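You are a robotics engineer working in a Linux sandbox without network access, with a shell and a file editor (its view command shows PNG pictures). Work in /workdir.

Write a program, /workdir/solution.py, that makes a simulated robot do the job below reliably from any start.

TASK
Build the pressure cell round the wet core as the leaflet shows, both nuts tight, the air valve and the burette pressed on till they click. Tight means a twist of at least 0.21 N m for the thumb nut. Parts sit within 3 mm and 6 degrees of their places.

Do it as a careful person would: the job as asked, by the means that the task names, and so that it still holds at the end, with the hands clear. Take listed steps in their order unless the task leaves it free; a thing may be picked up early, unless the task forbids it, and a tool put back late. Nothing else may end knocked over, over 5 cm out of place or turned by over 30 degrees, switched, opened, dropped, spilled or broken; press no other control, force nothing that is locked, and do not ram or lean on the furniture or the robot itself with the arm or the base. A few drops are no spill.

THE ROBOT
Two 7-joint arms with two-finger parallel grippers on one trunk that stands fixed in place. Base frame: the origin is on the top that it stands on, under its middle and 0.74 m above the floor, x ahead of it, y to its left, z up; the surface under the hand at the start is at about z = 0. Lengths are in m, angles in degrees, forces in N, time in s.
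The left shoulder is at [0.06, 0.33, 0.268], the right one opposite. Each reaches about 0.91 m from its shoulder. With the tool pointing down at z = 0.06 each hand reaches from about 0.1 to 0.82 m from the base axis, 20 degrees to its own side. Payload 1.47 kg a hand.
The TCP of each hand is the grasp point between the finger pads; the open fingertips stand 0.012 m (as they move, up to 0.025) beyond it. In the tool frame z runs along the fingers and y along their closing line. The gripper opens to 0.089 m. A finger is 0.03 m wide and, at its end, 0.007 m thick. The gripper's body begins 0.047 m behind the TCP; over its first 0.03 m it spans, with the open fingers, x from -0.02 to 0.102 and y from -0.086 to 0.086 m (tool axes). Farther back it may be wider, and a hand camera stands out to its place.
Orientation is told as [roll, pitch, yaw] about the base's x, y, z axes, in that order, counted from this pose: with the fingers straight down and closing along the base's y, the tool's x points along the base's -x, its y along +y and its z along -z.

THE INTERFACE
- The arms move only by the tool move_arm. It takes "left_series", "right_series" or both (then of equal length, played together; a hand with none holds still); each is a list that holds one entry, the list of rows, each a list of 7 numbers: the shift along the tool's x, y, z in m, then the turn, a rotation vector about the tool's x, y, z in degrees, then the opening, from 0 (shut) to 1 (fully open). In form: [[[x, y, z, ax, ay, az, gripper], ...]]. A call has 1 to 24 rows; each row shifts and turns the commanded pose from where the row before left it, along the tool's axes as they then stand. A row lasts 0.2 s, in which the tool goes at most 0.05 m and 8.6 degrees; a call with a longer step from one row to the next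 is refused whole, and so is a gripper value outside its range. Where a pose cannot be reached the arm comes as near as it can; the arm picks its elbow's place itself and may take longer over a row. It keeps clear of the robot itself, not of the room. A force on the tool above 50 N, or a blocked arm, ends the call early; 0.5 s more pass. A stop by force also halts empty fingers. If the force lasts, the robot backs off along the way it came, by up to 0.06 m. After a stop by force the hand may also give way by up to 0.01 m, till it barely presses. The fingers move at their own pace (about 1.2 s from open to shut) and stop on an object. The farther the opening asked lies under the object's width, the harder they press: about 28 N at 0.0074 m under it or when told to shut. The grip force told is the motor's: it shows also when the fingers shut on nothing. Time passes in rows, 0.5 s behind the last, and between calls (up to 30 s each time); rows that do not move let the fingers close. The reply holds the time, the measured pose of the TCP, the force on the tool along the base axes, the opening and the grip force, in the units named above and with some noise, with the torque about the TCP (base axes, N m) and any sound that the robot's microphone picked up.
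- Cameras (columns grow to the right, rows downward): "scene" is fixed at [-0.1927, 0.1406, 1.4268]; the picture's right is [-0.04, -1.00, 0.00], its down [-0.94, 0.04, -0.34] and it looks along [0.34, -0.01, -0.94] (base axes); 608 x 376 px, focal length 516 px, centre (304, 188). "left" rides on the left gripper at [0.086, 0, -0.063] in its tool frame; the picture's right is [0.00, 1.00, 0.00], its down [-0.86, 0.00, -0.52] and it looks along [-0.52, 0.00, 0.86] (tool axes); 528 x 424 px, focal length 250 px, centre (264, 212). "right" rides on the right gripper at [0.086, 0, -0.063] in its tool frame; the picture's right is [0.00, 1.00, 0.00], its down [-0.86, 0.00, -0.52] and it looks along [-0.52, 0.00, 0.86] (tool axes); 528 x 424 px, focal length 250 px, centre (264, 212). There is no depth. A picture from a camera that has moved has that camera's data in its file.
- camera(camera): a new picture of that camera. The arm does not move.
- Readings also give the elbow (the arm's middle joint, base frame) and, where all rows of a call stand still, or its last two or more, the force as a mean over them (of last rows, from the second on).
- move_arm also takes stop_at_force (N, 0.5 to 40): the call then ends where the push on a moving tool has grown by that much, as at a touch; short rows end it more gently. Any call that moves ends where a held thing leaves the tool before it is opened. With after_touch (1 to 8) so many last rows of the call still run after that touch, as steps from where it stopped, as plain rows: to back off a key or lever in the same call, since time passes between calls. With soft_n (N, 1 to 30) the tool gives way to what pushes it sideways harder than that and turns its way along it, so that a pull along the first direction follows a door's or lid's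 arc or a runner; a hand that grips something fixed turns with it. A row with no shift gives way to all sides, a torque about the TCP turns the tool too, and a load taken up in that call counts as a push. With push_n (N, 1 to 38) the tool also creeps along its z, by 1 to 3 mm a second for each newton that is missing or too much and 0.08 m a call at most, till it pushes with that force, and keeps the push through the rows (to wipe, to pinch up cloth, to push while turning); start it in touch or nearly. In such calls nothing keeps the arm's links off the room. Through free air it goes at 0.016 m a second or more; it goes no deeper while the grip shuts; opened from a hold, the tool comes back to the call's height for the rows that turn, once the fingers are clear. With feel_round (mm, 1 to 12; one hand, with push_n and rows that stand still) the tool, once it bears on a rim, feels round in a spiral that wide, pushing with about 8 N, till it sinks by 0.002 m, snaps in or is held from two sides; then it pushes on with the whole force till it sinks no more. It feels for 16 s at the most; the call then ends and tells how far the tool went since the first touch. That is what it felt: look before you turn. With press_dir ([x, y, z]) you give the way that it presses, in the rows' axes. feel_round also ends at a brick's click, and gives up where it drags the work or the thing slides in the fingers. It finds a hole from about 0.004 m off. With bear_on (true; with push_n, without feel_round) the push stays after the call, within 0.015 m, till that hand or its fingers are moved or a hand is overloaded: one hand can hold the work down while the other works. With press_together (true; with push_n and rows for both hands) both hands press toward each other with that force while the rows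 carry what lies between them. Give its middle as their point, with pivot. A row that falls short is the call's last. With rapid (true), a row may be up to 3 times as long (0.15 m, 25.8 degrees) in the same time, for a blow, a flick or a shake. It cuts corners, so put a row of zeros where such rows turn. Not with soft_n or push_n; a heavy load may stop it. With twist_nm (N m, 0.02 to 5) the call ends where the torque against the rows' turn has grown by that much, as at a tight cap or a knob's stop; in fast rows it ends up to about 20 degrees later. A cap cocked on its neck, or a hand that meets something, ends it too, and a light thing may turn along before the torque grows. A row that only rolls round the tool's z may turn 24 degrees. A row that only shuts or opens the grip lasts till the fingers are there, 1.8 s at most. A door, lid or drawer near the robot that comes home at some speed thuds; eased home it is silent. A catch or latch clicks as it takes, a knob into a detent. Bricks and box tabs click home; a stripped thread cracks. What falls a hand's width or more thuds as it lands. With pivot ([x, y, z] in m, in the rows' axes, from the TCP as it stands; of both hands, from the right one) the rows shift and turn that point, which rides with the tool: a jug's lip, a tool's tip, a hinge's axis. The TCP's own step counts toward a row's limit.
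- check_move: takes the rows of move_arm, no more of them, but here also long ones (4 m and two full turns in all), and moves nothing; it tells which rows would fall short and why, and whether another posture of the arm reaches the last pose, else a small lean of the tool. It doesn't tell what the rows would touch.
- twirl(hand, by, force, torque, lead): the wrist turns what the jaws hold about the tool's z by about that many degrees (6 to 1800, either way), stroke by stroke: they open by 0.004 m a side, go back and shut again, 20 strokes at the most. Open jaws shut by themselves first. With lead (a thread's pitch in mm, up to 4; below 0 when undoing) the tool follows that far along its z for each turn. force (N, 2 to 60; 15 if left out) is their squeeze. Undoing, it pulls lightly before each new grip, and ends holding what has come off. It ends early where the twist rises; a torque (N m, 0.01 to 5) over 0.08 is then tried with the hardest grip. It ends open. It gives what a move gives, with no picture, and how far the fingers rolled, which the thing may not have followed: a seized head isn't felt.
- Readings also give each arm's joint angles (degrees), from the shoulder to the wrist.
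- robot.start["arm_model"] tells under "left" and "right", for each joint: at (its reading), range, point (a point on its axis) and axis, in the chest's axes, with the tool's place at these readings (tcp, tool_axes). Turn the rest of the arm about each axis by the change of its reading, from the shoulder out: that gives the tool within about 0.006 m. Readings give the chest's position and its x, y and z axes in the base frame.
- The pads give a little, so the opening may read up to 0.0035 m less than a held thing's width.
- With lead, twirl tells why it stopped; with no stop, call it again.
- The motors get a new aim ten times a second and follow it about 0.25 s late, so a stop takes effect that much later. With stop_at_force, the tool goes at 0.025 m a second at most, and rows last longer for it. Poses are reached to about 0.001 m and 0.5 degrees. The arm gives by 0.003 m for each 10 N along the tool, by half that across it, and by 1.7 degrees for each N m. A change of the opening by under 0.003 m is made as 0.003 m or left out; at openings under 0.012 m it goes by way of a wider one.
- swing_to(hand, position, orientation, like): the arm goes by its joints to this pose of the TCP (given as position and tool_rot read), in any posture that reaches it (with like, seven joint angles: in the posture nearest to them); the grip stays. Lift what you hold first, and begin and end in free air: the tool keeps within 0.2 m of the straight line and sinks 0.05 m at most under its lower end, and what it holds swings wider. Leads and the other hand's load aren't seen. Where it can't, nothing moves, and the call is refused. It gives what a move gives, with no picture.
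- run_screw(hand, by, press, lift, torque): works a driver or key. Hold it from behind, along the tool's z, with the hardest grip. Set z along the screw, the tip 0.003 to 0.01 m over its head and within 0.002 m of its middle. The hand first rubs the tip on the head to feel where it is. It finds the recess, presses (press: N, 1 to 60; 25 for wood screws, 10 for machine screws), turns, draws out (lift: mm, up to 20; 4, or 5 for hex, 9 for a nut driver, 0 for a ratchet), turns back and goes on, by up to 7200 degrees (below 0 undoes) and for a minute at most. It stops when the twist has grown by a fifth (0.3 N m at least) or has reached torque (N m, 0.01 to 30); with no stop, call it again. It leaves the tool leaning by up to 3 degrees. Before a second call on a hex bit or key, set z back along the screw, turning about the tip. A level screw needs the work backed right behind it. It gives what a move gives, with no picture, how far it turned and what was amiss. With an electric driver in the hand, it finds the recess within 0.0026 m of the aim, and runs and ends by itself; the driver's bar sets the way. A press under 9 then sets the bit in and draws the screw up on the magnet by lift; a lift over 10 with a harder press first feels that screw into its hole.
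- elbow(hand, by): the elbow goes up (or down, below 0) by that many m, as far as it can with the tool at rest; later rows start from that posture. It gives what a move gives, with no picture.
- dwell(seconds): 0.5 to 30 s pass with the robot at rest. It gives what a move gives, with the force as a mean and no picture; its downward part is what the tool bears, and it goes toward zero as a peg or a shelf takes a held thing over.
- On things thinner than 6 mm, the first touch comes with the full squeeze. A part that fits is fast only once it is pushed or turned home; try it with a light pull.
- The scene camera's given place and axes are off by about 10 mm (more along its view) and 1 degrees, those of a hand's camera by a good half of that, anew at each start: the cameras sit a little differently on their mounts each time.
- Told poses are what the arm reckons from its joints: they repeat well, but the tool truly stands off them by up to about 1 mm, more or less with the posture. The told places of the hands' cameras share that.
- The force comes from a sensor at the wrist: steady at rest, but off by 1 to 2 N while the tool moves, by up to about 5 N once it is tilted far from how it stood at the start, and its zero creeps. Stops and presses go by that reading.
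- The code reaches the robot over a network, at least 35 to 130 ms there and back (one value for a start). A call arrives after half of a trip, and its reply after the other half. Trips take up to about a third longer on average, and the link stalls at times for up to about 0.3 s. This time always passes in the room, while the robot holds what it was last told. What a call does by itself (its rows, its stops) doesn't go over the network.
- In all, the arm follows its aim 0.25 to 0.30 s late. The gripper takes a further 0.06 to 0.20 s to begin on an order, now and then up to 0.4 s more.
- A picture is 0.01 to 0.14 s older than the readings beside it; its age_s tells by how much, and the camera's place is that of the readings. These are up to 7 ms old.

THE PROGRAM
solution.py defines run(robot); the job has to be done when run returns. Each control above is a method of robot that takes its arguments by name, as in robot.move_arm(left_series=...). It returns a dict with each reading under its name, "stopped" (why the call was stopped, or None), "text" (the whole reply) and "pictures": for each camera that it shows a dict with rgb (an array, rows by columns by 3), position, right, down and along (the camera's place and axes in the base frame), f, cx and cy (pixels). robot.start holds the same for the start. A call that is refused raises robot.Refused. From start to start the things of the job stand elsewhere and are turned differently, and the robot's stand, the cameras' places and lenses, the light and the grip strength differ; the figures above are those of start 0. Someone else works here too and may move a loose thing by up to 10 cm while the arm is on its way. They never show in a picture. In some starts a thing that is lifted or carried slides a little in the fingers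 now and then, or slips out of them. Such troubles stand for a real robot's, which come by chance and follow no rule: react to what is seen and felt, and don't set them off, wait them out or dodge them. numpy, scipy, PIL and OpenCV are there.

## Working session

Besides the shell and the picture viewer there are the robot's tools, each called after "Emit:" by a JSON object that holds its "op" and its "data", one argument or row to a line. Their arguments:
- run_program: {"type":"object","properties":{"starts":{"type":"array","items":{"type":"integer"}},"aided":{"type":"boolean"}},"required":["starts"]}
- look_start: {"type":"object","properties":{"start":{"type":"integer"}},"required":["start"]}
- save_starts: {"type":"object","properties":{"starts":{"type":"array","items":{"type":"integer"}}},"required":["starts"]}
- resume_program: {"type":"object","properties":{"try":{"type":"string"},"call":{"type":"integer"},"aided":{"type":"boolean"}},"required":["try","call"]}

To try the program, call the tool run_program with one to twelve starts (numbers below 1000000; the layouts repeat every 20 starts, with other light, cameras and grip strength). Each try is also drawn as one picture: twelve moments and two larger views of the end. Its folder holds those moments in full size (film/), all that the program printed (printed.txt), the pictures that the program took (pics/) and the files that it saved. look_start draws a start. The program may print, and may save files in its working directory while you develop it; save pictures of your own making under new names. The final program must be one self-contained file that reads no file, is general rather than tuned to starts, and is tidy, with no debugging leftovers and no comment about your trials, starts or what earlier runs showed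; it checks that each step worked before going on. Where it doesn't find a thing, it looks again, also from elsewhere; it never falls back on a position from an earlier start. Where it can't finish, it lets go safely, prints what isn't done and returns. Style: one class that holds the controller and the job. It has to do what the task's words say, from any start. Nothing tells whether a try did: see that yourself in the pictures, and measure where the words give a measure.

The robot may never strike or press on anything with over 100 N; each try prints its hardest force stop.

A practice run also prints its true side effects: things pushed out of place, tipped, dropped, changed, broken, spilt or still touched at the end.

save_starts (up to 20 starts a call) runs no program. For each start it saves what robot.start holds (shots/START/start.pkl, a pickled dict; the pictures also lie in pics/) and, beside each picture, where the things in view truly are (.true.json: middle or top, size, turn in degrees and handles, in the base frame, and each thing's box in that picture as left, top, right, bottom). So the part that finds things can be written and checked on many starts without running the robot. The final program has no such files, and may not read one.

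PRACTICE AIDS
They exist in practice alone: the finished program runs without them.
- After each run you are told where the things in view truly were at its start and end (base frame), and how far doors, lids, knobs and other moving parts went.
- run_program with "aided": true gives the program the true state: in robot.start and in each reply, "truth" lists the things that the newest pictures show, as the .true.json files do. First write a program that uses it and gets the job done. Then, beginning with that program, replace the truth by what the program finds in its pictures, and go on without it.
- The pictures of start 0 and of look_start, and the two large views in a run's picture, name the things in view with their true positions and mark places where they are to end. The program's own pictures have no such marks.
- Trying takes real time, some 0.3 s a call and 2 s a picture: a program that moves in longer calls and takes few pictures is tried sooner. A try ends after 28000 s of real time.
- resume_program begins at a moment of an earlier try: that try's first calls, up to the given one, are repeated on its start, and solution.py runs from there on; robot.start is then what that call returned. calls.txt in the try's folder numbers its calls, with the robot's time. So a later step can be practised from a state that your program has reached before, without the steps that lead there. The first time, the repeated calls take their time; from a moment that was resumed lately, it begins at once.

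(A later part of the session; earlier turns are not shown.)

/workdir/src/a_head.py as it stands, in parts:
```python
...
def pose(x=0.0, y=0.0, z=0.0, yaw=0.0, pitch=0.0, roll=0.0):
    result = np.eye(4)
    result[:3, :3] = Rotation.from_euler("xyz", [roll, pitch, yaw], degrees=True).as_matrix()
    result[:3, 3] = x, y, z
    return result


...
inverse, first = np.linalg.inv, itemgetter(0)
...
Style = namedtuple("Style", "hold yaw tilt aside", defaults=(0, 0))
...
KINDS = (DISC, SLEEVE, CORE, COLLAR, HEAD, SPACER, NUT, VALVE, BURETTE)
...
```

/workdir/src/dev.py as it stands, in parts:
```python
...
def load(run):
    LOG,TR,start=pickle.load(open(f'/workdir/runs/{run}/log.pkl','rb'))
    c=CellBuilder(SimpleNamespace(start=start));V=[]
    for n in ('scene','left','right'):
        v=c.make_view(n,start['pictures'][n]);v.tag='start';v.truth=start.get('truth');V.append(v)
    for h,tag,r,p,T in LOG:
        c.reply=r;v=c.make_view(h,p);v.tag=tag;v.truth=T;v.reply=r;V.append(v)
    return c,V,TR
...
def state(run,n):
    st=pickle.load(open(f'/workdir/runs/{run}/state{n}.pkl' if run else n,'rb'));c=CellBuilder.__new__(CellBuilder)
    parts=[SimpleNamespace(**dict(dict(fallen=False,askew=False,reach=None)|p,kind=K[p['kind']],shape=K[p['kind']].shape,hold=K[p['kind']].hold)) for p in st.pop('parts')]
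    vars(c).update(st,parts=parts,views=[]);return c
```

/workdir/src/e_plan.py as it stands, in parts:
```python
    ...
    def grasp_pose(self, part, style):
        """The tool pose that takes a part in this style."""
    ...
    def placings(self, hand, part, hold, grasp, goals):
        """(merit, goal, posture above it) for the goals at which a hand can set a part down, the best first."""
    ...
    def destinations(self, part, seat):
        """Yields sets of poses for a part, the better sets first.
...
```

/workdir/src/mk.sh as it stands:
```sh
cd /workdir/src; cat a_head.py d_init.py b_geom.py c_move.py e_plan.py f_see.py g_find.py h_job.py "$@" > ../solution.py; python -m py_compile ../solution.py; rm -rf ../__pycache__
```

View /workdir/runs/040_start260/film.png

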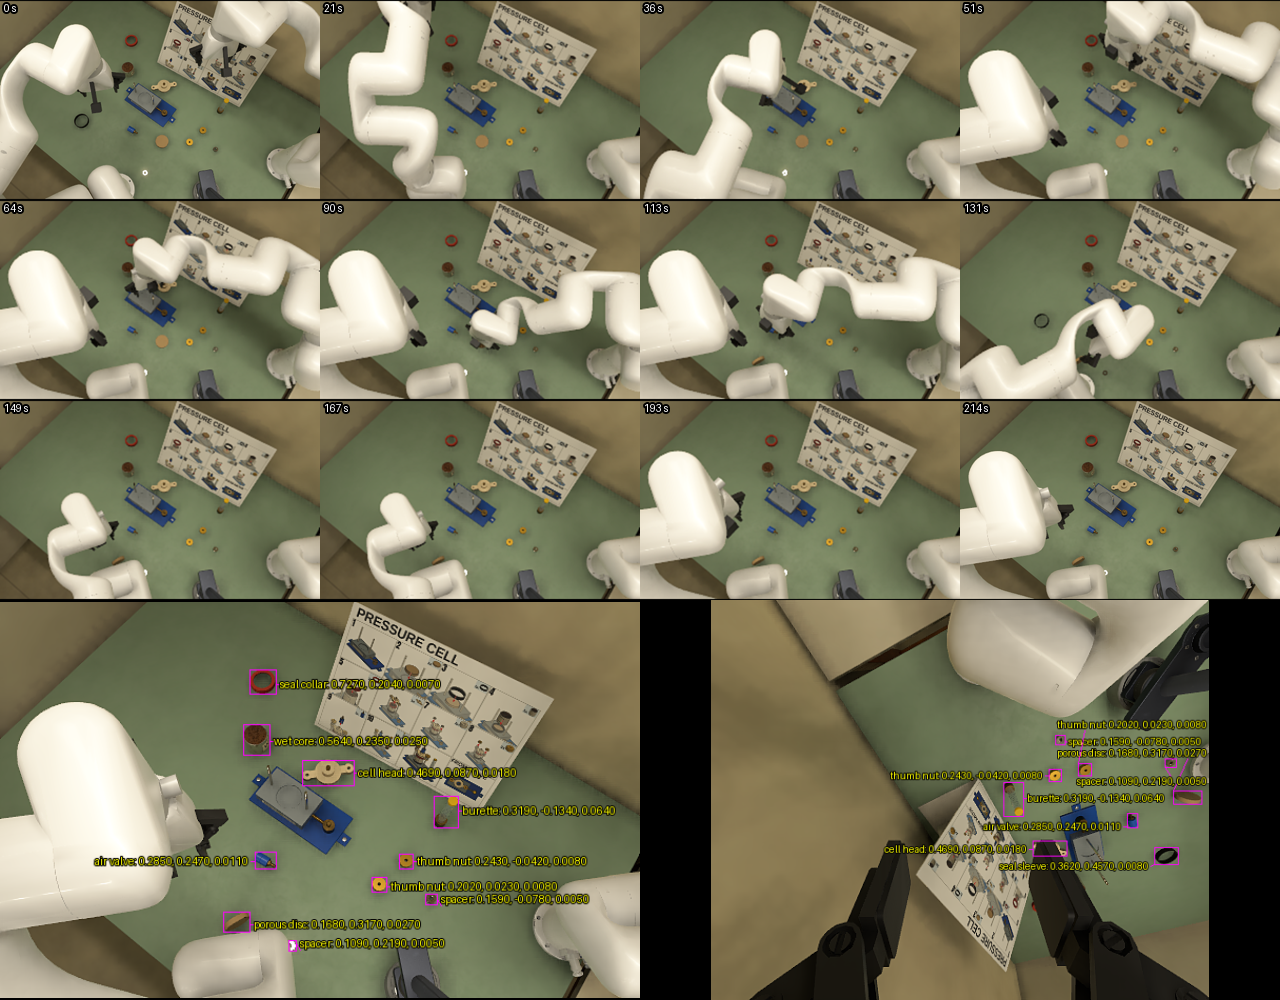

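```bash
cd /workdir/src; sh mk.sh x_dev.py; cat ../an.py; cat dev.py
```

```text
import pickle,numpy as np,cv2,sys,time,os
np.set_printoptions(precision=4,suppress=True,linewidth=170)
FILES='a_head d_init b_geom c_move e_plan f_see g_find h_job'.split()
exec(''.join(open(f'/workdir/src/{f}.py').read() for f in FILES if os.path.exists(f'/workdir/src/{f}.py')))
def load(run):
    LOG,TR,start=pickle.load(open(f'/workdir/runs/{run}/log.pkl','rb'))
    c=CellBuilder(SimpleNamespace(start=start));V=[]
    for n in ('scene','left','right'):
        v=c.make_view(n,start['pictures'][n]);v.tag='start';v.truth=start.get('truth');V.append(v)
    for h,tag,r,p,T in LOG:
        c.reply=r;v=c.make_view(h,p);v.tag=tag;v.truth=T;v.reply=r;V.append(v)
    return c,V,TR
def draw(c,v,bodies,sc=2,crop=None,col=(255,0,255)):
    im=cv2.resize(v.rgb,None,fx=sc,fy=sc,interpolation=cv2.INTER_CUBIC);eye=c.camera(v)[:3,3];U=[]
    for F,sh in bodies:
        le=(inverse(F)@c.camera(v))[:3,3];P,_=c.outline(sh,le,3*max(length(le),0.08)/v.f);P=carry(F,P)
        P=P[c.trace(eye,P-eye,list(bodies)+[f for f in v.fingers],-0.0003)[0]>=1];u=(c.project(v,P)[0]+0.5)*sc-0.5;U.append(u)
        for p in u[(abs(u)<5000).all(1)]: cv2.circle(im,(int(round(p[0])),int(round(p[1]))),1 if sc>2 else 0,col,-1)
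    if crop:
        m=(U[0].min(0)+U[0].max(0))/2 if len(U[0]) else (264*sc,212*sc);im=cv2.getRectSubPix(im,crop,(float(round(m[0]))+0.5,float(round(m[1]))+0.5))
    return im
def sheet(ims,cols,out='/workdir/v/m.png'):
    ims=list(ims)
    while len(ims)%cols: ims.append(ims[0]*0)
    cv2.imwrite(out,np.vstack([np.hstack(ims[i:i+cols]) for i in range(0,len(ims),cols)])[:,:,::-1])
def truth_parts(TR):
    out=[]
    for t in TR:
        for k in KINDS:
            if k.name==t['name']:
                x,y,z=t['centre'];h=max(s.middle[2]+s.half[2] for s in k.shape)
                P=pose(x,y,t['foot_top_z'][0],t['yaw']) if t['tilt']<45 else pose(x,y,z,t['yaw'],90)@pose(z=-h/2)
                out.append(SimpleNamespace(kind=k,shape=k.shape,pose=P))
    return out
def truth_leaflet(TR):
    L=[t for t in TR if t['name']=='leaflet'][0];return pose(*L['centre'][:2],0,L['yaw'])@pose(y=-0.095)@SHEET_LEAN
K={k.name:k for k in KINDS}
def loadp(run):
    import glob
    d=glob.glob(f'/workdir/runs/*{run}*')[-1] if not os.path.isdir(f'/workdir/runs/{run}') else f'/workdir/runs/{run}'
    P=pickle.load(open(d+'/pics.pkl','rb'));s=int(d.split('start')[-1])%20
    c=CellBuilder(SimpleNamespace(start=pickle.load(open(f'/workdir/shots/{s}/start.pkl','rb'))));V=[]
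    c.greens=dict.fromkeys(c.greens,0)
    for p in P:
        v=SimpleNamespace(**p);v.rgb=cv2.imdecode(p['jpg'],1);v.fingers=[(v.frame,c.finger_shape(min(v.width,FULL_OPENING)))];V.append(v)
    return c,V
def setto(c,v,state=None,paints=True):
    st=state or v
    c.arms[v.name].mount=v.mount if st.name!=v.name else st.mount;c.base=st.base;c.leaflet=st.leaflet
    if paints and not hasattr(v,'paints'): v.paints=c.paints(v.name,v.rgb)
    for p,(n,P,g,se) in zip(c.parts,st.parts): p.pose,p.grasp,p.seated=P,g,se
def overlay(c,V,i,sc=2,crop=None,after=True):
    v=V[i];setto(c,v,V[min(i+after,len(V)-1)],False);B=[]
    for p,(n,P,g,se) in zip(c.parts,v.parts):
        if p.grasp is not None: B.insert(0,(v.frame@p.grasp,p.shape))
        elif g is not None: B.insert(0,(v.frame@g,p.shape))
        elif p.pose is not None: B.append((p.pose,p.shape))
    if c.base is not None: B.append((c.base,BASE))
    im=draw(c,v,B,sc) if B else cv2.resize(v.rgb,None,fx=sc,fy=sc)
    if crop: im=np.ascontiguousarray(im[int(crop[1]*sc):int(crop[3]*sc),int(crop[0]*sc):int(crop[2]*sc)])
    cv2.putText(im,f'{i} {v.name[0]} {v.ctx.split("/")[-1]}',(3,14),0,0.5,(255,255,0),1);return im
def state(run,n):
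    st=pickle.load(open(f'/workdir/runs/{run}/state{n}.pkl' if run else n,'rb'));c=CellBuilder.__new__(CellBuilder)
    parts=[SimpleNamespace(**dict(dict(fallen=False,askew=False,reach=None)|p,kind=K[p['kind']],shape=K[p['kind']].shape,hold=K[p['kind']].hold)) for p in st.pop('parts')]
    vars(c).update(st,parts=parts,views=[]);return ccat: ../an.py: No such file or directory
```

Emit:
{"op": "run_program", "data": {
  "starts": [256]
}}

```text
start 256: the program ran to its end; ended at 945 s after 470 calls; force stops 0; side effects: none; picture: runs/041_start256/film.png
truly, at the start (base frame, m): seal sleeve middle [0.351, 0.389, 0.008], turned 86.0 degrees; wet core middle [0.315, 0.233, 0.025], turned 152.0 degrees; seal collar middle [0.112, 0.231, 0.007], turned 66.0 degrees; cell head middle [0.091, 0.087, 0.018], turned -82.0 degrees; spacer middle [0.02, 0.208, 0.005], turned -63.0 degrees; spacer middle [0.365, 0.086, 0.005], turned -94.0 degrees; air valve middle [0.277, 0.109, 0.011], turned 7.0 degrees; burette middle [0.234, -0.173, 0.064], turned 155.0 degrees; thumb nut middle [0.312, -0.002, 0.008], turned 169.0 degrees; thumb nut middle [0.091, -0.007, 0.008], turned 99.0 degrees; leaflet middle [0.521, 0.004, 0.133], turned -87.0 degrees
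truly, at the end (base frame, m): seal sleeve middle [0.215, 0.12, 0.042], turned -4.0 degrees; wet core middle [0.215, 0.121, 0.066], turned 167.0 degrees; seal collar middle [0.215, 0.12, 0.089], turned 7.0 degrees; cell head middle [0.216, 0.12, 0.113], turned -90.0 degrees; spacer middle [0.215, 0.073, 0.112], turned -68.0 degrees; air valve middle [0.216, 0.12, 0.144], turned -26.0 degrees; burette middle [0.215, 0.015, 0.092], turned -99.0 degrees; thumb nut middle [0.215, 0.073, 0.125], turned -79.0 degrees; thumb nut middle [0.215, 0.167, 0.125], turned -142.0 degrees
END cpu=55 wall=1924
```

```bash
cd /workdir; ls; grep -n -v "^ *\(measure\|proud\|settle\|load\|base fit\)" runs/041_start256/trace.txt | cut -c1-200 | head -120; cat runs/040_start256/pics/130_left.json; sed -n 1,95p runs/040_start256/calls.txt | awk '{printf "%s:%s:%s ", $1,$2,$4}'; echo; sed -n 1,140p runs/041_start256/calls.txt | awk '{printf "%s:%s:%s ", $1,$2,$4}'
```

```text
a.py
base0.npy
circ.py
dv.py
exp1.py
exp2.py
fitbase.py
lib0.py
lib1.py
lm.py
lm2.py
mont.py
pics
pr.sh
run.py
runs
sheet.py
shots
solution.py
src
start0
t1.py
v
1: > learn_room () t=0 #0 w=0
2:   search [] 7 (0.3485,P[ 0.4231 -0.0034  0.    ]/62) 
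3:   search [] 7 (0.5704,P[0.2106 0.1216 0.    ]/0) 
8: > install (porous disc,P[0.   0.   0.03]/0) t=61 #39 w=102
9:   > find_parts (left,(porous disc)) t=61 #39 w=102
10:     search ['cell head'] 19 (0.6516,P[0.09   0.0868 0.    ]/0) 
11:     search ['wet core'] 19 (0.6993,P[0.3156 0.2337 0.    ]/0) 
12:     search ['porous disc'] 19 (0.6384,P[0.1276 0.5165 0.    ]/0) 
13:     search ['seal collar'] 19 (0.5531,P[0.1107 0.232  0.    ]/0) 
14:     search ['seal sleeve'] 19 (0.6054,P[0.3508 0.3902 0.    ]/0) 
15:     search ['air valve'] 19 (0.4873,P[0.2993 0.1156 0.011 ]/90) 
16:     search ['burette'] 19 (0.6323,P[ 0.2347 -0.175   0.    ]/0) 
17:     search ['thumb nut'] 19 (0.7921,P[ 0.3126 -0.0032  0.    ]/0) 
18:     search ['thumb nut'] 19 (0.6863,P[ 0.09   -0.0084  0.    ]/0) 
19:     search ['spacer'] 19 (0.7257,P[0.3659 0.0857 0.    ]/0) 
20:     search ['spacer'] 19 (0.5942,P[0.0178 0.2078 0.    ]/0) 
21:   plan (porous disc,P[0.2149 0.1201 0.03  ]/0,0) = (left,S(w0.053,low0.002,270,-15,0),[-74 -44   0 157   4  82  14])
22:   > pick (left,porous disc,S(w0.053,low0.002,270,-15,0),[-74 -44   0 157   4  82  14]) t=61 #39 w=115
23:     > approach (left,porous disc,S(w0.053,low0.002,270,-15,0),[-74 -44   0 157   4  82  14]) t=61 #39 w=115
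26:       #48 move_arm {'stop_at_force': 8} [0.1291, 0.5111, 0.0263] [0.1, -15.1, -89.9] w 0.0669 F [0.0, -0.3, 0.0] M [0.01, -0.01, -0.01] {}
28:       #50 move_arm {'stop_at_force': 8} [0.1292, 0.5112, 0.0265] [0.1, -15.1, -89.9] w 0.0669 F [0.0, -0.2, 0.1] M [0.0, 0.0, -0.01] {}
29:     < approach True
31:   < pick True
32:   > deliver (left,porous disc,P[0.2149 0.1201 0.03  ]/0) t=94 #53 w=154
34:     #59 move_arm {'stop_at_force': 4} [0.4074, 0.2867, 0.0271] [0.1, -16.3, -104.8] w 0.0525 F [0.1, -0.5, 0.5] M [0.04, 0.01, -0.02] {'stopped': 'stopped in row 9 (left hand): the force on th'}
35:     > release (left,P[0.408 0.292 0.   ]/0) t=102 #59 w=170
36:   > find_parts (left,(porous disc)) t=105 #61 w=174
37:   plan (porous disc,P[0.2149 0.1201 0.03  ]/0,0) = (left,S(240,0,0),[  6 -21   0 143   0  59  66])
38:   > pick (left,porous disc,S(240,0,0),[  6 -21   0 143   0  59  66]) t=105 #61 w=175
39:     > approach (left,porous disc,S(240,0,0),[  6 -21   0 143   0  59  66]) t=105 #61 w=175
42:       #68 move_arm {'stop_at_force': 8} [0.4082, 0.2916, 0.0275] [-0.1, 0.1, -119.9] w 0.0672 F [0.1, -0.1, 0.0] M [0.0, 0.03, 0.01] {}
44:       #70 move_arm {'stop_at_force': 8} [0.4082, 0.2915, 0.0276] [-0.1, 0.2, -119.9] w 0.0672 F [0.2, -0.2, 0.2] M [0.02, 0.04, 0.01] {}
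45:     < approach True
47:   < pick True
48:   > deliver (left,porous disc,P[0.2149 0.1201 0.03  ]/0) t=119 #73 w=202
49:     > insert (left,porous disc,P[0.2149 0.1201 0.03  ]/0) t=121 #75 w=209
54:       #81 move_arm {'stop_at_force': 4} [0.2148, 0.1197, 0.0578] [-0.1, 0.2, -104.5] w 0.0531 F [0.1, -0.2, 0.2] M [0.0, 0.02, 0.0] {'stopped': 'stopped in row 8 (left hand): the force on th'}
57:     < insert P[0.2151 0.1195 0.0313]/0
58:     > release (left,P[0.2151 0.1195 0.0313]/0) t=128 #81 w=224
59:     > inspect (left,porous disc,P[0.2151 0.1195 0.0313]/0) t=130 #83 w=228
60:       match 0.80
62: > install (seal sleeve,P[0.    0.    0.034]/0) t=130 #84 w=229
63:   > find_parts (left,(seal sleeve)) t=130 #84 w=229
64:   plan (seal sleeve,P[0.2149 0.1201 0.034 ]/0,0) = (left,S(150,0,0),[-15 -29   0 148   0  61 -45])
65:   > pick (left,seal sleeve,S(150,0,0),[-15 -29   0 148   0  61 -45]) t=130 #84 w=229
66:     > approach (left,seal sleeve,S(150,0,0),[-15 -29   0 148   0  61 -45]) t=130 #84 w=229
69:       #91 move_arm {'stop_at_force': 8} [0.3637, 0.4109, 0.0326] [0.1, -0.1, 149.9] w 0.0218 F [0.0, -0.2, 0.0] M [0.02, 0.0, 0.0] {}
71:       #93 move_arm {'stop_at_force': 8} [0.3639, 0.411, 0.0329] [0.0, 0.0, 149.9] w 0.0218 F [0.2, -0.3, 0.0] M [0.03, 0.03, 0.0] {}
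72:     < approach True
74:   < pick True
75:   > deliver (left,seal sleeve,P[0.2149 0.1201 0.034 ]/0) t=147 #96 w=258
76:     > insert (left,seal sleeve,P[0.2149 0.1201 0.034 ]/0) t=149 #98 w=265
81:       #103 move_arm {'stop_at_force': 4} [0.238, 0.1061, 0.0712] [0.2, -0.2, 60.0] w 0.0067 F [0.3, -0.5, -0.1] M [0.04, 0.05, 0.0] {'stopped': 'stopped in row 7 (left hand): the force on th'}
86:       #108 move_arm {'stop_at_force': 4} [0.2392, 0.1062, 0.0699] [0.0, 0.1, 60.0] w 0.0067 F [0.3, 0.0, -0.1] M [-0.01, 0.05, 0.0] {'stopped': 'stopped in row 8 (left hand): the force on th'}
89:     < insert P[0.2144 0.1198 0.0349]/0
90:     > release (left,P[0.2144 0.1198 0.0349]/0) t=161 #108 w=292
91:     > inspect (left,seal sleeve,P[0.2144 0.1198 0.0349]/0) t=164 #110 w=297
92:       match 0.38
94: > install (wet core,P[0.    0.    0.041]/0) t=164 #111 w=298
95:   > find_parts (left,(wet core)) t=164 #111 w=298
96:   plan (wet core,P[0.2149 0.1201 0.041 ]/0,0) = (left,S(75,0,0),[ 21 -40   0 153   0  67 -84])
97:   > pick (left,wet core,S(75,0,0),[ 21 -40   0 153   0  67 -84]) t=164 #111 w=299
98:     > approach (left,wet core,S(75,0,0),[ 21 -40   0 153   0  67 -84]) t=164 #111 w=299
101:       #118 move_arm {'stop_at_force': 8} [0.3139, 0.2316, 0.0462] [0.0, 0.0, 75.1] w 0.0672 F [0.1, -0.4, -0.1] M [0.05, 0.03, 0.0] {}
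103:       #120 move_arm {'stop_at_force': 8} [0.314, 0.2316, 0.0464] [0.0, 0.0, 75.1] w 0.0672 F [0.1, -0.2, 0.0] M [0.03, 0.03, 0.0] {}
104:     < approach True
106:   < pick True
107:   > deliver (left,wet core,P[0.2149 0.1201 0.041 ]/0) t=179 #123 w=324
108:     > insert (left,wet core,P[0.2149 0.1201 0.041 ]/0) t=183 #125 w=335
113:       #132 move_arm {'stop_at_force': 4} [0.2146, 0.1192, 0.0878] [0.0, 0.0, 90.1] w 0.0531 F [0.1, -0.3, -2.7] M [0.03, 0.01, 0.0] {'stopped': 'stopped in row 9 (left hand): the force on th'}
116:     < insert P[0.2148 0.1201 0.0416]/0
117:     > release (left,P[0.2148 0.1201 0.0416]/0) t=191 #132 w=349
118:     > inspect (left,wet core,P[0.2148 0.1201 0.0416]/0) t=193 #134 w=352
119:       match 0.82
121: > install (seal collar,P[0.     0.     0.0825]/0) t=193 #135 w=353
122:   > find_parts (left,(seal collar)) t=193 #135 w=353
123:   plan (seal collar,P[0.2149 0.1201 0.0825]/0,0) = (left,S(w0.013,low0.002,90,-30,0),[ 73 -44   0 158  -9  95 -16])
124:   > pick (left,seal collar,S(w0.013,low0.002,90,-30,0),[ 73 -44   0 158  -9  95 -16]) t=193 #135 w=354
125:     > approach (left,seal collar,S(w0.013,low0.002,90,-30,0),[ 73 -44   0 158  -9  95 -16]) t=193 #135 w=354
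128:       #142 move_arm {'stop_at_force': 8} [0.1351, 0.2183, 0.0307] [0.0, -30.0, 90.1] w 0.0275 F [0.1, -0.3, 0.0] M [0.07, 0.05, 0.02] {}
130:       #144 move_arm {'stop_at_force': 8} [0.1352, 0.2183, 0.0308] [0.0, -30.0, 90.0] w 0.0275 F [0.1, -0.3, 0.2] M [0.04, 0.05, 0.02] {}
131:     < approach True
133:   < pick True
134:   > deliver (left,seal collar,P[0.2149 0.1201 0.0825]/0) t=207 #147 w=382
136:     #152 move_arm {'stop_at_force': 4} [0.363, 0.3191, 0.0314] [-0.3, -30.1, 75.0] w 0.0102 F [0.0, -0.4, 0.5] M [0.02, 0.03, 0.02] {'stopped': 'stopped in row 9 (left hand): the force on th'}
137:     > release (left,P[0.34  0.332 0.   ]/0) t=213 #152 w=401
138:   > find_parts (left,(seal collar)) t=216 #154 w=406
139:   plan (seal collar,P[0.2149 0.1201 0.0825]/0,0) = (left,S(90,0,0),[  0 -32   0 150   0  62 -90])
140:   > pick (left,seal collar,S(90,0,0),[  0 -32   0 150   0  62 -90]) t=216 #154 w=407
141:     > approach (left,seal collar,S(90,0,0),[  0 -32   0 150   0  62 -90]) t=216 #154 w=407
144:       #161 move_arm {'stop_at_force': 8} [0.3641, 0.3295, 0.0344] [0.0, 0.2, 90.1] w 0.0285 F [0.4, -0.2, -0.1] M [0.03, 0.07, 0.0] {}
146:       #163 move_arm {'stop_at_force': 8} [0.3639, 0.3305, 0.0345] [-0.1, 0.2, 90.1] w 0.0285 F [0.4, 0.0, -0.2] M [0.0, 0.06, -0.01] {}
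147:     < approach True
149:   < pick True
150:   > deliver (left,seal collar,P[0.2149 0.1201 0.0825]/0) t=229 #166 w=437
151:     > insert (left,seal collar,P[0.2149 0.1201 0.0825]/0) t=231 #168 w=442
156:       #175 move_arm {'stop_at_force': 4} [0.227, 0.0992, 0.1242] [0.0, 0.1, 30.1] w 0.0131 F [0.2, -0.1, -0.4] M [0.0, 0.04, -0.01] {'stopped': 'stopped in row 6 (left hand): the force on th'}
161:       #180 move_arm {'stop_at_force': 4} [0.2272, 0.1001, 0.1236] [0.0, 0.1, 30.1] w 0.0131 F [0.1, -0.1, 0.0] M [0.03, 0.06, -0.01] {'stopped': 'stopped in row 7 (left hand): the force on th'}
166:       #185 move_arm {'stop_at_force': 4} [0.2269, 0.1005, 0.1241] [-0.1, 0.1, 30.1] w 0.0131 F [0.2, -0.3, -0.1] M [0.02, 0.08, 0.0] {'stopped': 'stopped in row 6 (left hand): the force on th'}
171:       #188 move_arm {'stop_at_force': 4} [0.2264, 0.1, 0.1172] [0.0, 0.1, 30.1] w 0.0131 F [-0.1, 0.2, 0.9] M [0.0, 0.03, -0.02] {'stopped': 'stopped in row 11 (left hand): the force on t'}
174:     < insert P[0.2143 0.12   0.083 ]/0
175:     > release (left,P[0.2143 0.12   0.083 ]/0) t=255 #188 w=502
176:     > inspect (left,seal collar,P[0.2143 0.12   0.083 ]/0) t=257 #190 w=507
177:       match 0.86
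179: > install (cell head,P[0.    0.    0.096]/0) t=257 #191 w=509
180:   > find_parts (left,(cell head)) t=257 #191 w=509
181:   plan (cell head,P[0.2149 0.1201 0.096 ]/0,0) = (right,S(240,0,0),[ 86  -9   0 129   0  59  26])
182:   > pick (right,cell head,S(240,0,0),[ 86  -9   0 129   0  59  26]) t=257 #191 w=509
183:     > approach (right,cell head,S(240,0,0),[ 86  -9   0 129   0  59  26]) t=257 #191 w=509
186:       #200 move_arm {'stop_at_force': 8} [0.0917, 0.0879, 0.0384] [0.0, 0.0, -120.1] w 0.0416 F [-0.1, 0.0, 0.3] M [-0.02, -0.03, 0.0] {}
188:       #202 move_arm {'stop_at_force': 8} [0.0916, 0.088, 0.0387] [0.0, 0.0, -120.1] w 0.0416 F [0.0, 0.0, 0.1] M [-0.01, -0.01, 0.0] {}
189:     < approach True
191:   < pick True
192:   > deliver (right,cell head,P[0.2149 0.1201 0.096 ]/0) t=276 #205 w=545
193:     > insert (right,cell head,P[0.2149 0.1201 0.096 ]/0) t=277 #207 w=549
198:       #212 move_arm {'stop_at_force': 4} [0.216, 0.1207, 0.1345] [0.0, 0.0, -127.4] w 0.0275 F [0.0, -0.2, 0.4] M [0.0, -0.01, -0.01] {'stopped': 'stopped in row 24 (right hand): the force on '}
201:     < insert P[0.215  0.1199 0.0962]/0
202:     > release (right,P[0.215  0.1199 0.0962]/0) t=286 #212 w=571
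203:     > inspect (right,cell head,P[0.215  0.1199 0.0962]/0) t=288 #214 w=575
204:       match 0.83
{"position": [0.1945, 0.0314, 0.2676], "right": [-0.8702, 0.4926, 0.0019], "down": [0.4216, 0.7427, 0.5203], "along": [0.2549, 0.4536, -0.854], "f": 249.6, "cx": 264.0, "cy": 212.0, "age_s": 0.123}1:1.8:swing_to 2:8.3:swing_to 3:8.3:camera 4:10.9:swing_to 5:11.0:camera 6:12.8:swing_to 7:14.4:swing_to 8:17.1:swing_to 9:17.1:camera 10:20.7:swing_to 11:20.8:camera 12:22.6:swing_to 13:24.3:swing_to 14:24.4:camera 15:28.2:swing_to 16:28.2:camera 17:32.5:swing_to 18:32.6:camera 19:34.5:swing_to 20:34.5:camera 21:37.2:swing_to 22:37.2:camera 23:39.9:swing_to 24:40.0:camera 25:42.6:swing_to 26:42.7:camera 27:44.9:swing_to 28:47.0:swing_to 29:47.1:camera 30:51.5:swing_to 31:51.5:camera 32:53.5:swing_to 33:53.6:camera 34:56.2:swing_to 35:56.3:camera 36:59.0:swing_to 37:59.0:camera 38:61.7:swing_to 39:61.7:camera 40:77.4:swing_to 41:79.4:swing_to 42:81.3:swing_to 43:82.5:move_arm 44:82.6:camera 45:82.9:check_move 46:84.8:move_arm 47:84.8:camera 48:88.3:move_arm 49:88.4:camera 50:89.6:move_arm 51:91.5:move_arm 52:91.6:camera 53:93.3:move_arm 54:95.2:swing_to 55:97.5:swing_to 56:97.6:check_move 57:97.7:camera 58:99.7:move_arm 59:102.0:move_arm 60:103.0:move_arm 61:105.5:move_arm 62:107.5:swing_to 63:108.5:move_arm 64:108.6:camera 65:108.9:check_move 66:110.7:move_arm 67:110.8:camera 68:114.2:move_arm 69:114.3:camera 70:115.5:move_arm 71:117.4:move_arm 72:117.5:camera 73:119.2:move_arm 74:121.3:swing_to 75:121.4:check_move 76:121.5:camera 77:123.7:move_arm 78:123.8:camera 79:125.0:move_arm 80:126.0:move_arm 81:127.1:move_arm 82:129.3:move_arm 83:130.3:move_arm 84:131.8:move_arm 85:131.8:camera 86:136.5:swing_to 87:137.9:move_arm 88:138.0:camera 89:138.4:check_move 90:140.2:move_arm 91:140.3:camera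 92:143.7:move_arm 93:143.8:camera 94:145.0:move_arm 95:146.4:move_arm 
1:1.9:swing_to 2:8.3:swing_to 3:8.4:camera 4:11.0:swing_to 5:11.1:camera 6:12.8:swing_to 7:14.5:swing_to 8:16.4:swing_to 9:16.5:camera 10:19.1:swing_to 11:19.2:camera 12:21.1:swing_to 13:22.8:swing_to 14:22.9:camera 15:27.2:swing_to 16:27.3:camera 17:31.6:swing_to 18:31.6:camera 19:33.5:swing_to 20:33.6:camera 21:36.3:swing_to 22:36.3:camera 23:39.0:swing_to 24:39.1:camera 25:41.7:swing_to 26:41.8:camera 27:44.0:swing_to 28:46.0:swing_to 29:46.1:camera 30:50.5:swing_to 31:50.6:camera 32:52.5:swing_to 33:52.6:camera 34:55.3:swing_to 35:55.3:camera 36:58.0:swing_to 37:58.1:camera 38:60.7:swing_to 39:60.8:camera 40:77.9:swing_to 41:79.8:swing_to 42:81.8:swing_to 43:83.0:move_arm 44:83.1:camera 45:83.4:check_move 46:85.2:move_arm 47:85.3:camera 48:88.8:move_arm 49:88.9:camera 50:90.2:move_arm 51:92.2:move_arm 52:92.3:camera 53:94.0:move_arm 54:95.9:swing_to 55:97.4:swing_to 56:97.5:check_move 57:97.5:camera 58:99.5:move_arm 59:102.0:move_arm 60:103.0:move_arm 61:104.7:move_arm 62:106.7:swing_to 63:107.7:move_arm 64:107.8:camera 65:108.1:check_move 66:110.0:move_arm 67:110.0:camera 68:113.6:move_arm 69:113.7:camera 70:114.9:move_arm 71:116.9:move_arm 72:117.0:camera 73:118.7:move_arm 74:120.8:swing_to 75:120.9:check_move 76:121.0:camera 77:123.1:move_arm 78:123.2:camera 79:124.4:move_arm 80:125.4:move_arm 81:127.8:move_arm 82:128.8:move_arm 83:130.2:move_arm 84:130.3:camera 85:134.9:swing_to 86:136.6:move_arm 87:136.7:camera 88:137.0:check_move 89:138.8:move_arm 90:138.9:camera 91:142.3:move_arm 92:142.4:camera 93:143.5:move_arm 94:145.0:move_arm 95:145.0:camera 96:146.8:move_arm 97:148.9:swing_to 98:149.0:check_move 99:149.1:camera 100:151.2:move_arm 101:151.3:camera 102:152.5:move_arm 103:154.6:move_arm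 104:155.6:move_arm 105:156.7:move_arm 106:157.7:move_arm 107:158.8:move_arm 108:160.8:move_arm 109:162.1:move_arm 110:163.5:move_arm 111:163.6:camera 112:166.3:swing_to 113:168.4:move_arm 114:168.4:camera 115:168.8:check_move 116:170.6:move_arm 117:170.8:camera 118:174.3:move_arm 119:174.4:camera 120:175.7:move_arm 121:177.5:move_arm 122:177.6:camera 123:179.3:move_arm 124:182.7:swing_to 125:182.8:check_move 126:182.8:camera 127:184.9:move_arm 128:185.0:camera 129:186.3:move_arm 130:187.3:move_arm 131:188.3:move_arm 132:190.7:move_arm 133:191.8:move_arm 134:193.2:move_arm 135:193.2:camera 136:195.3:swing_to 137:196.8:move_arm 138:196.8:camera 139:197.1:check_move 140:198.9:move_arm 
```

```bash
cd /workdir; python - <<'E'
import json,glob,numpy as np
for f in sorted(glob.glob('runs/040_start256/pics/*.json')):
    n=int(f.split('/')[-1][:3])
    if n<40: continue
    d=json.load(open(f)); p=np.array(d['position']);r,dn,al=(np.array(d[k]) for k in('right','down','along'))
    # tool axes
    z=-0.52*dn+0.86*al; z/=np.linalg.norm(z); x=np.cross(r,z)
    t=p-0.086*x+0.063*z
    print(f.split('/')[-1][:-5],t.round(3),'tilt %.0f'%np.degrees(np.arccos(-z[2])),'yaw %.0f'%np.degrees(np.arctan2(-x[1],-x[0])))
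E
```

```text
041_right [0.211 0.092 0.185] tilt 0 yaw 30
043_right [0.211 0.092 0.185] tilt 0 yaw -60
046_right [0.212 0.092 0.185] tilt 0 yaw -150
048_right [0.212 0.092 0.185] tilt 0 yaw 120
055_left [0.125 0.51  0.198] tilt 15 yaw -90
058_left [0.128 0.512 0.089] tilt 15 yaw -90
061_left [0.128 0.512 0.027] tilt 15 yaw -90
064_left [0.128 0.512 0.028] tilt 15 yaw -90
070_left [0.407 0.288 0.198] tilt 15 yaw -90
079_left [0.408 0.292 0.201] tilt 0 yaw -120
082_left [0.407 0.293 0.088] tilt 0 yaw -120
085_left [0.407 0.293 0.029] tilt 0 yaw -120
088_left [0.407 0.293 0.029] tilt 0 yaw -120
093_left [0.214 0.121 0.201] tilt 0 yaw -105
095_left [0.214 0.121 0.068] tilt 2 yaw -105
103_left [0.214 0.121 0.202] tilt 2 yaw -104
107_left [0.363 0.414 0.205] tilt 0 yaw 150
110_left [0.364 0.411 0.094] tilt 0 yaw 150
113_left [0.364 0.411 0.034] tilt 0 yaw 150
116_left [0.364 0.411 0.034] tilt 0 yaw 150
120_left [0.237 0.106 0.204] tilt 0 yaw 60
123_left [0.237 0.107 0.08 ] tilt 0 yaw 60
130_left [0.237 0.106 0.205] tilt 0 yaw 60
134_left [0.315 0.234 0.22 ] tilt 0 yaw 75
137_left [0.314 0.232 0.107] tilt 0 yaw 75
140_left [0.314 0.231 0.047] tilt 0 yaw 75
143_left [0.315 0.232 0.047] tilt 0 yaw 75
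147_left [0.214 0.12  0.22 ] tilt 0 yaw 90
150_left [0.214 0.119 0.101] tilt 0 yaw 90
157_left [0.214 0.119 0.22 ] tilt 0 yaw 90
161_left [0.133 0.22  0.198] tilt 30 yaw 90
164_left [0.135 0.218 0.092] tilt 30 yaw 90
166_left [0.134 0.218 0.032] tilt 30 yaw 90
169_left [0.135 0.218 0.032] tilt 30 yaw 90
174_left [0.362 0.314 0.197] tilt 30 yaw 75
182_left [0.363 0.332 0.205] tilt 0 yaw 90
185_left [0.365 0.325 0.095] tilt 0 yaw 90
187_left [0.364 0.325 0.035] tilt 0 yaw 90
190_left [0.364 0.326 0.035] tilt 0 yaw 90
195_left [0.358 0.226 0.205] tilt 0 yaw 75
202_left [0.358 0.226 0.205] tilt 0 yaw 75
206_left [0.359 0.224 0.095] tilt 0 yaw 75
208_left [0.359 0.224 0.035] tilt 0 yaw 75
211_left [0.358 0.225 0.035] tilt 0 yaw 75
215_left [0.358 0.226 0.205] tilt 0 yaw 75
223_left [0.347 0.212 0.204] tilt 0 yaw 30
226_left [0.347 0.211 0.095] tilt 0 yaw 30
228_left [0.347 0.21  0.035] tilt 0 yaw 30
232_left [0.347 0.21  0.035] tilt 0 yaw 30
236_left [0.351 0.215 0.205] tilt 0 yaw 45
244_left [0.356 0.244 0.204] tilt 0 yaw 120
247_left [0.357 0.243 0.095] tilt 0 yaw 120
249_left [0.357 0.242 0.035] tilt 0 yaw 120
252_left [0.357 0.243 0.035] tilt 0 yaw 120
256_left [0.358 0.238 0.204] tilt 0 yaw 105
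264_left [0.335 0.255 0.205] tilt 0 yaw 180
267_left [0.337 0.255 0.094] tilt 0 yaw 180
269_left [0.338 0.255 0.035] tilt 0 yaw -180
272_left [0.337 0.255 0.035] tilt 0 yaw -180
277_left [ 0.304 -0.086  0.205] tilt 0 yaw 120
284_left [ 0.304 -0.085  0.205] tilt 0 yaw 120
287_left [ 0.305 -0.086  0.095] tilt 0 yaw 120
290_left [ 0.305 -0.085  0.035] tilt 0 yaw 120
293_left [ 0.305 -0.085  0.035] tilt 0 yaw 120
297_left [ 0.304 -0.085  0.205] tilt 0 yaw 120
304_left [ 0.29  -0.073  0.204] tilt 0 yaw 165
308_left [ 0.292 -0.074  0.095] tilt 0 yaw 165
310_left [ 0.292 -0.074  0.035] tilt 0 yaw 165
313_left [ 0.29  -0.074  0.035] tilt 0 yaw 165
317_left [ 0.29  -0.074  0.205] tilt 0 yaw 165
325_left [ 0.272 -0.075  0.204] tilt 0 yaw -150
328_left [ 0.273 -0.075  0.094] tilt 0 yaw -150
330_left [ 0.273 -0.075  0.035] tilt 0 yaw -150
333_left [ 0.273 -0.075  0.035] tilt 0 yaw -150
337_left [ 0.272 -0.075  0.205] tilt 0 yaw -150
346_right [ 0.307 -0.095  0.205] tilt 0 yaw 90
349_right [ 0.307 -0.095  0.095] tilt 0 yaw 90
351_right [ 0.307 -0.095  0.034] tilt 0 yaw 90
```

```bash
cd /workdir/src; ls ../runs/041_start256/; cat > t54.py <<'E'
from dev import *
import glob
for f in sorted(glob.glob('/workdir/runs/041_start256/state*.pkl'),key=lambda f:int(f.split('state')[-1][:-4])):
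    c=state(None,f);c.bumps=0;c.reply=c.reply
    todo=[(k,x,z) for k in KINDS for x,z in k.seats]
    seated=[p for p in c.parts if p.seated]
    if len(seated)==0: continue
    k,x,z=todo[len(seated)]
    part=[p for p in c.parts if p.kind is k and not p.seated][0]
    seat=c.base@pose(x,0,z);part.pose=pose(0.4,0.3)
    st=Style(k.hold,0);grasp=inverse(c.grasp_pose(part,st))@part.pose
    goals=next(c.destinations(part,seat));P0=[p.pose for p in seated];out=[]
    for dz in (0,0.0005,0.001,0.002,0.003,0.004):
        for p,P in zip(seated,P0): p.pose=pose(z=dz)@P
        r=c.placings('left',part,k.hold,grasp,goals);out.append((len(r),round(float(r[0][0]),2) if r else None))
    print(f.split('/')[-1],k.name,[round(float(P[2,3]),4) for P in P0],out)
E
python t54.py
```

```text
calls.txt
film
film.png
pics
pics.pkl
printed.txt
solution.py
state111.pkl
state135.pkl
state191.pkl
state215.pkl
state255.pkl
state282.pkl
state306.pkl
state330.pkl
state39.pkl
state392.pkl
state443.pkl
state84.pkl
trace.txt
state84.pkl seal sleeve [0.0313] [(11, 1.04), (11, 0.98), (11, 0.92), (0, None), (0, None), (0, None)]
state111.pkl wet core [0.0313, 0.0349] [(16, 1.62), (16, 1.62), (16, 1.62), (16, 1.62), (16, 1.62), (16, 1.62)]
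state135.pkl seal collar [0.0416, 0.0313, 0.0349] [(17, 1.03), (0, None), (0, None), (0, None), (0, None), (0, None)]
state191.pkl cell head [0.0416, 0.0313, 0.083, 0.0349] [(2, 1.92), (2, 1.92), (2, 1.92), (2, 1.92), (2, 1.92), (2, 1.92)]
state215.pkl spacer [0.0962, 0.0416, 0.0313, 0.083, 0.0349] [(23, 1.61), (23, 1.57), (23, 1.53), (23, 1.45), (6, 1.38), (6, 1.33)]
state255.pkl spacer [0.0962, 0.0416, 0.0313, 0.083, 0.0349, 0.1083] [(23, 1.56), (23, 1.51), (23, 1.47), (23, 1.4), (6, 1.34), (6, 1.29)]
state282.pkl thumb nut [0.0962, 0.0416, 0.0313, 0.083, 0.0349, 0.1083, 0.1077] [(23, 1.99), (23, 1.99), (23, 1.99), (23, 1.99), (23, 1.99), (23, 1.99)]
state306.pkl thumb nut [0.0962, 0.0416, 0.0313, 0.083, 0.0349, 0.1249, 0.1083, 0.1077] [(23, 1.91), (23, 1.91), (23, 1.91), (23, 1.91), (23, 1.91), (23, 1.91)]
state330.pkl air valve [0.0962, 0.0416, 0.0313, 0.083, 0.0349, 0.1249, 0.1239, 0.1083, 0.1077] [(22, 1.96), (22, 1.96), (22, 1.96), (22, 1.92), (22, 1.82), (22, 1.71)]
state392.pkl air valve [0.0962, 0.0416, 0.0313, 0.083, 0.0349, 0.1182, 0.1172, 0.1083, 0.1077] [(22, 1.97), (22, 1.97), (22, 1.97), (22, 1.92), (22, 1.82), (22, 1.71)]
state443.pkl burette [0.0962, 0.0416, 0.0313, 0.083, 0.0349, 0.1213, 0.1182, 0.1172, 0.1083, 0.1077] [(23, 1.96), (23, 1.96), (23, 1.96), (23, 1.96), (23, 1.96), (23, 1.96)]
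```

```bash
cd /workdir/src; cat x_exp.py; cat ed.py; cat t41.py; ls *.pkl; cat t52.py; cat t50.py | head -40
```

```text
def run(robot):
    robot=Spy(robot);c=CellBuilder(robot);m0={h:c.arms[h].mount for h in HANDS}
    try:
        c.learn_room();print('base',c.base[:3,3],heading(c.base[:,0]),incline(c.base))
        for h in HANDS:
            d=inverse(m0[h])@c.arms[h].mount;print(h,d[:3,3]*1000,Rotation.from_matrix(d[:3,:3]).as_rotvec(degrees=True))
        for k in KINDS[:5]: c.install(k,pose(0,0,k.seats[0][1]))
    except Exception: traceback.print_exc()
    pickle.dump(PICS,open('pics.pkl','wb'))
def edit(f,*pairs):
    s=open(f).read()
    for a,b in pairs:
        if isinstance(a,tuple):
            i=s.index(a[0]);j=s.index(a[1],i) if a[1] else len(s);s=s[:i]+b+s[j:]
        else:
            assert s.count(a)==1,(f,a,s.count(a));s=s.replace(a,b)
    open(f,'w').write(s)
from dev import *
ROOMS=[54,56,57,58,48,45,55,52,49,43,54,56,57,58,41,46,51,59,53,44]
ONLY=os.environ.get('ONLY','')
def make(seed):
    rng=np.random.default_rng(seed);n=ROOMS[seed%20];c=state(None,f'/workdir/src/room{n}.pkl')
    inside=CELL*cv2.distanceTransform(np.pad(c.table,1).astype(np.uint8),cv2.DIST_L2,3)[1:-1,1:-1]
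    for p in c.parts: p.shape=p.kind.shape
    for i in rng.permutation(len(c.parts)):
        p=c.parts[i];B=c.balls(p.shape)
        for _ in range(200):
            r,a=0.12*rng.random()**0.5,rng.random()*2*np.pi;m=carry(p.pose,np.array([[0,0,height(p.shape)/2]]))[0]*[1,1,0]
            F=pose(r*np.cos(a),r*np.sin(a))@about(m,pose(yaw=rng.random()*360))@p.pose;pts=carry(F,B[:,:3])
            g=[(c.distance(pts,bs)-B[:,3]).min() for bs in ([(q.pose,q.shape) for q in c.parts if q is not p],[(c.base,BASE)],c.fixtures()[:1],c.fixtures()[1:3],c.fixtures()[3:])]
            ij=np.round((F[:2,3]-[-0.2,-0.6])/CELL).astype(int)
            lf=(inverse(c.leaflet@inverse(SHEET_LEAN))@F)[:3,3]
            if abs(lf[0])<0.24 and lf[1]>-0.02: continue
            if (np.array(g)>[0.005,0.001,0.012,0.010,0.015]).all() and inside[ij[1],ij[0]]>0.06 and min(length(F[:2,3]-a.shoulder[:2]) for a in c.arms.values())<0.74: p.pose=F;break
    return n,c
def test(seed):
    n,c=make(seed);out=[];t=time.time()
    for k in KINDS:
        for p,(x,z) in zip([p for p in c.parts if p.kind is k],k.seats):
            seat=c.base@pose(x,0,z)
            for _ in range(4*(ONLY in ('',k.name))):
                r=c.plan(p,seat,set())
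                if r is None: out.append('NONE %s %s'%(k.name,p.pose[:2,3].round(3)));break
                h,st,q=r;T=c.grasp_pose(p,st)
                for j,goals in enumerate(c.destinations(p,seat)):
                    pl=c.placings(h,p,st.hold,inverse(T)@p.pose,goals)
                    if pl: break
                if j: out.append('%s>%d'%(k.name.split()[-1][:3],j))
                p.pose=pl[0][1]
                if j==0: break
            else: out+=['LOOP '+k.name]*(ONLY in ('',k.name))
            p.pose=seat;p.seated=True
    print(seed,n,'%.0fs'%(time.time()-t),' | '.join(out),flush=True)
if __name__=='__main__':
    for s in range(int(sys.argv[1]),int(sys.argv[2])): test(s)
cal.pkl
room40.pkl
room41.pkl
room42.pkl
room43.pkl
room44.pkl
room45.pkl
room46.pkl
room47.pkl
room48.pkl
room49.pkl
room51.pkl
room52.pkl
room53.pkl
room54.pkl
room55.pkl
room56.pkl
room57.pkl
room58.pkl
room59.pkl
tones.pkl
from dev import *
import glob
exec(open('t50.py').read().split('rng=')[0])
n=0
for d in sorted(sum([glob.glob('/workdir/runs/%s*'%a) for a in sys.argv[1:]],[])):
    c,V=loadp(d.split('/')[-1])
    L=[l for l in open(d+'/trace.txt') if '> inspect' in l];groups=[]
    for i,v in enumerate(V):
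        if 'inspect' in v.ctx:
            if groups and groups[-1][-1]==i-1: groups[-1].append(i)
            else: groups.append([i])
    for l,g in zip(L,groups):
        v=V[g[0]];setto(c,v,None,False);k=K[l.split(',')[1]]
        p=min([p for p in c.parts if p.kind is k and p.pose is not None and not p.seated],key=lambda p:-p.pose[2,3]);G=p.pose;res=[]
        for f in (OLD,NEW):
            p.pose=G;s=f(c,p,[V[i] for i in (g[1:] or g)],(5,4,3,2),lean=0.2*(k is VALVE));res.append((s,length((p.pose-G)[:3,3])*1000,incline(p.pose)))
        n+=1
        if abs(np.subtract(*res)).max()>0.05 or res[1][1]>2.2: print(d[-12:],g,k.name,np.round(res,2).tolist(),flush=True)
print(n)
from dev import *
import glob
NEW=CellBuilder.measure
def OLD(self, part, views, reaches, gripped=False, lean=0.0):
        spin = 0.09 * (part.kind is HEAD or not self.stance(part.pose))
        if part.askew or lean: slack = np.array([0.003, 0.003, 0.002] + [lean or 0.05] * 3)
        else: slack = np.array([0.003, 0.00015 if gripped else 0.003, 0, 0, 0, spin])
        pivot = pose(*(part.pose @ pose(z=part.hold.pinch))[:3, 3], heading(views[-1].frame[:, 1]))
        others = self.bodies([part])
        part.pose = self.fit(part.pose, part.shape, views, slack, reaches, others, pivot)[0]
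        return self.fit(part.pose, part.shape, views[-1:], slack / 10, reaches[-1:], others, pivot)[1]
rng=np.random.default_rng(0);R={}
for d in sorted(glob.glob('/workdir/runs/%s*'%sys.argv[1])):
    c,V=loadp(d.split('/')[-1]);i=0
    while i<len(V)-3:
        v=V[i]
        if not all(w.ctx.endswith('approach') for w in V[i:i+3]) or V[i+3].ctx.endswith('approach') and 'tighten' not in v.ctx: i+=1;continue
        setto(c,v,None,False);tcp=V[i+2].frame[:3,3]
        p=min([p for p in c.parts if p.pose is not None],key=lambda p:length((p.pose@pose(z=p.kind.hold.pinch))[:3,3]-tcp+0.015*V[i+2].frame[:3,2]*-1));P0=p.pose;res={}
        for name,f in (('old',OLD),('new',NEW)):
            p.pose=P0
            for k in range(3): sh=f(c,p,V[i:i+k+1][-2:],(7,5,3,2))
            res[name]=p.pose,sh
        dd=length((res['old'][0]-res['new'][0])[:3,3])*1000
        if dd>0.3 or res['new'][1]<0.55: print(d[-12:],i,p.kind.name,'diff %.1f old %.2f new %.2f'%(dd,res['old'][1],res['new'][1]),res['old'][0][:2,3],res['new'][0][:2,3],flush=True)
        ref=res['new'][0]
        for _ in range(2):
            a=rng.random()*6.28;S=pose(0.005*np.cos(a),0.005*np.sin(a))@ref
            for name,f in (('old',OLD),('new',NEW)):
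                p.pose=S
                for k in range(3): f(c,p,V[i:i+k+1][-2:],(7,5,3,2))
                R.setdefault((p.kind.name,name),[]).append(length((p.pose-ref)[:3,3])>0.001)
        i+=3
for k in KINDS: print(k.name,[(sum(R[k.name,n]),len(R[k.name,n])) for n in ('old','new') if (k.name,n) in R])
```

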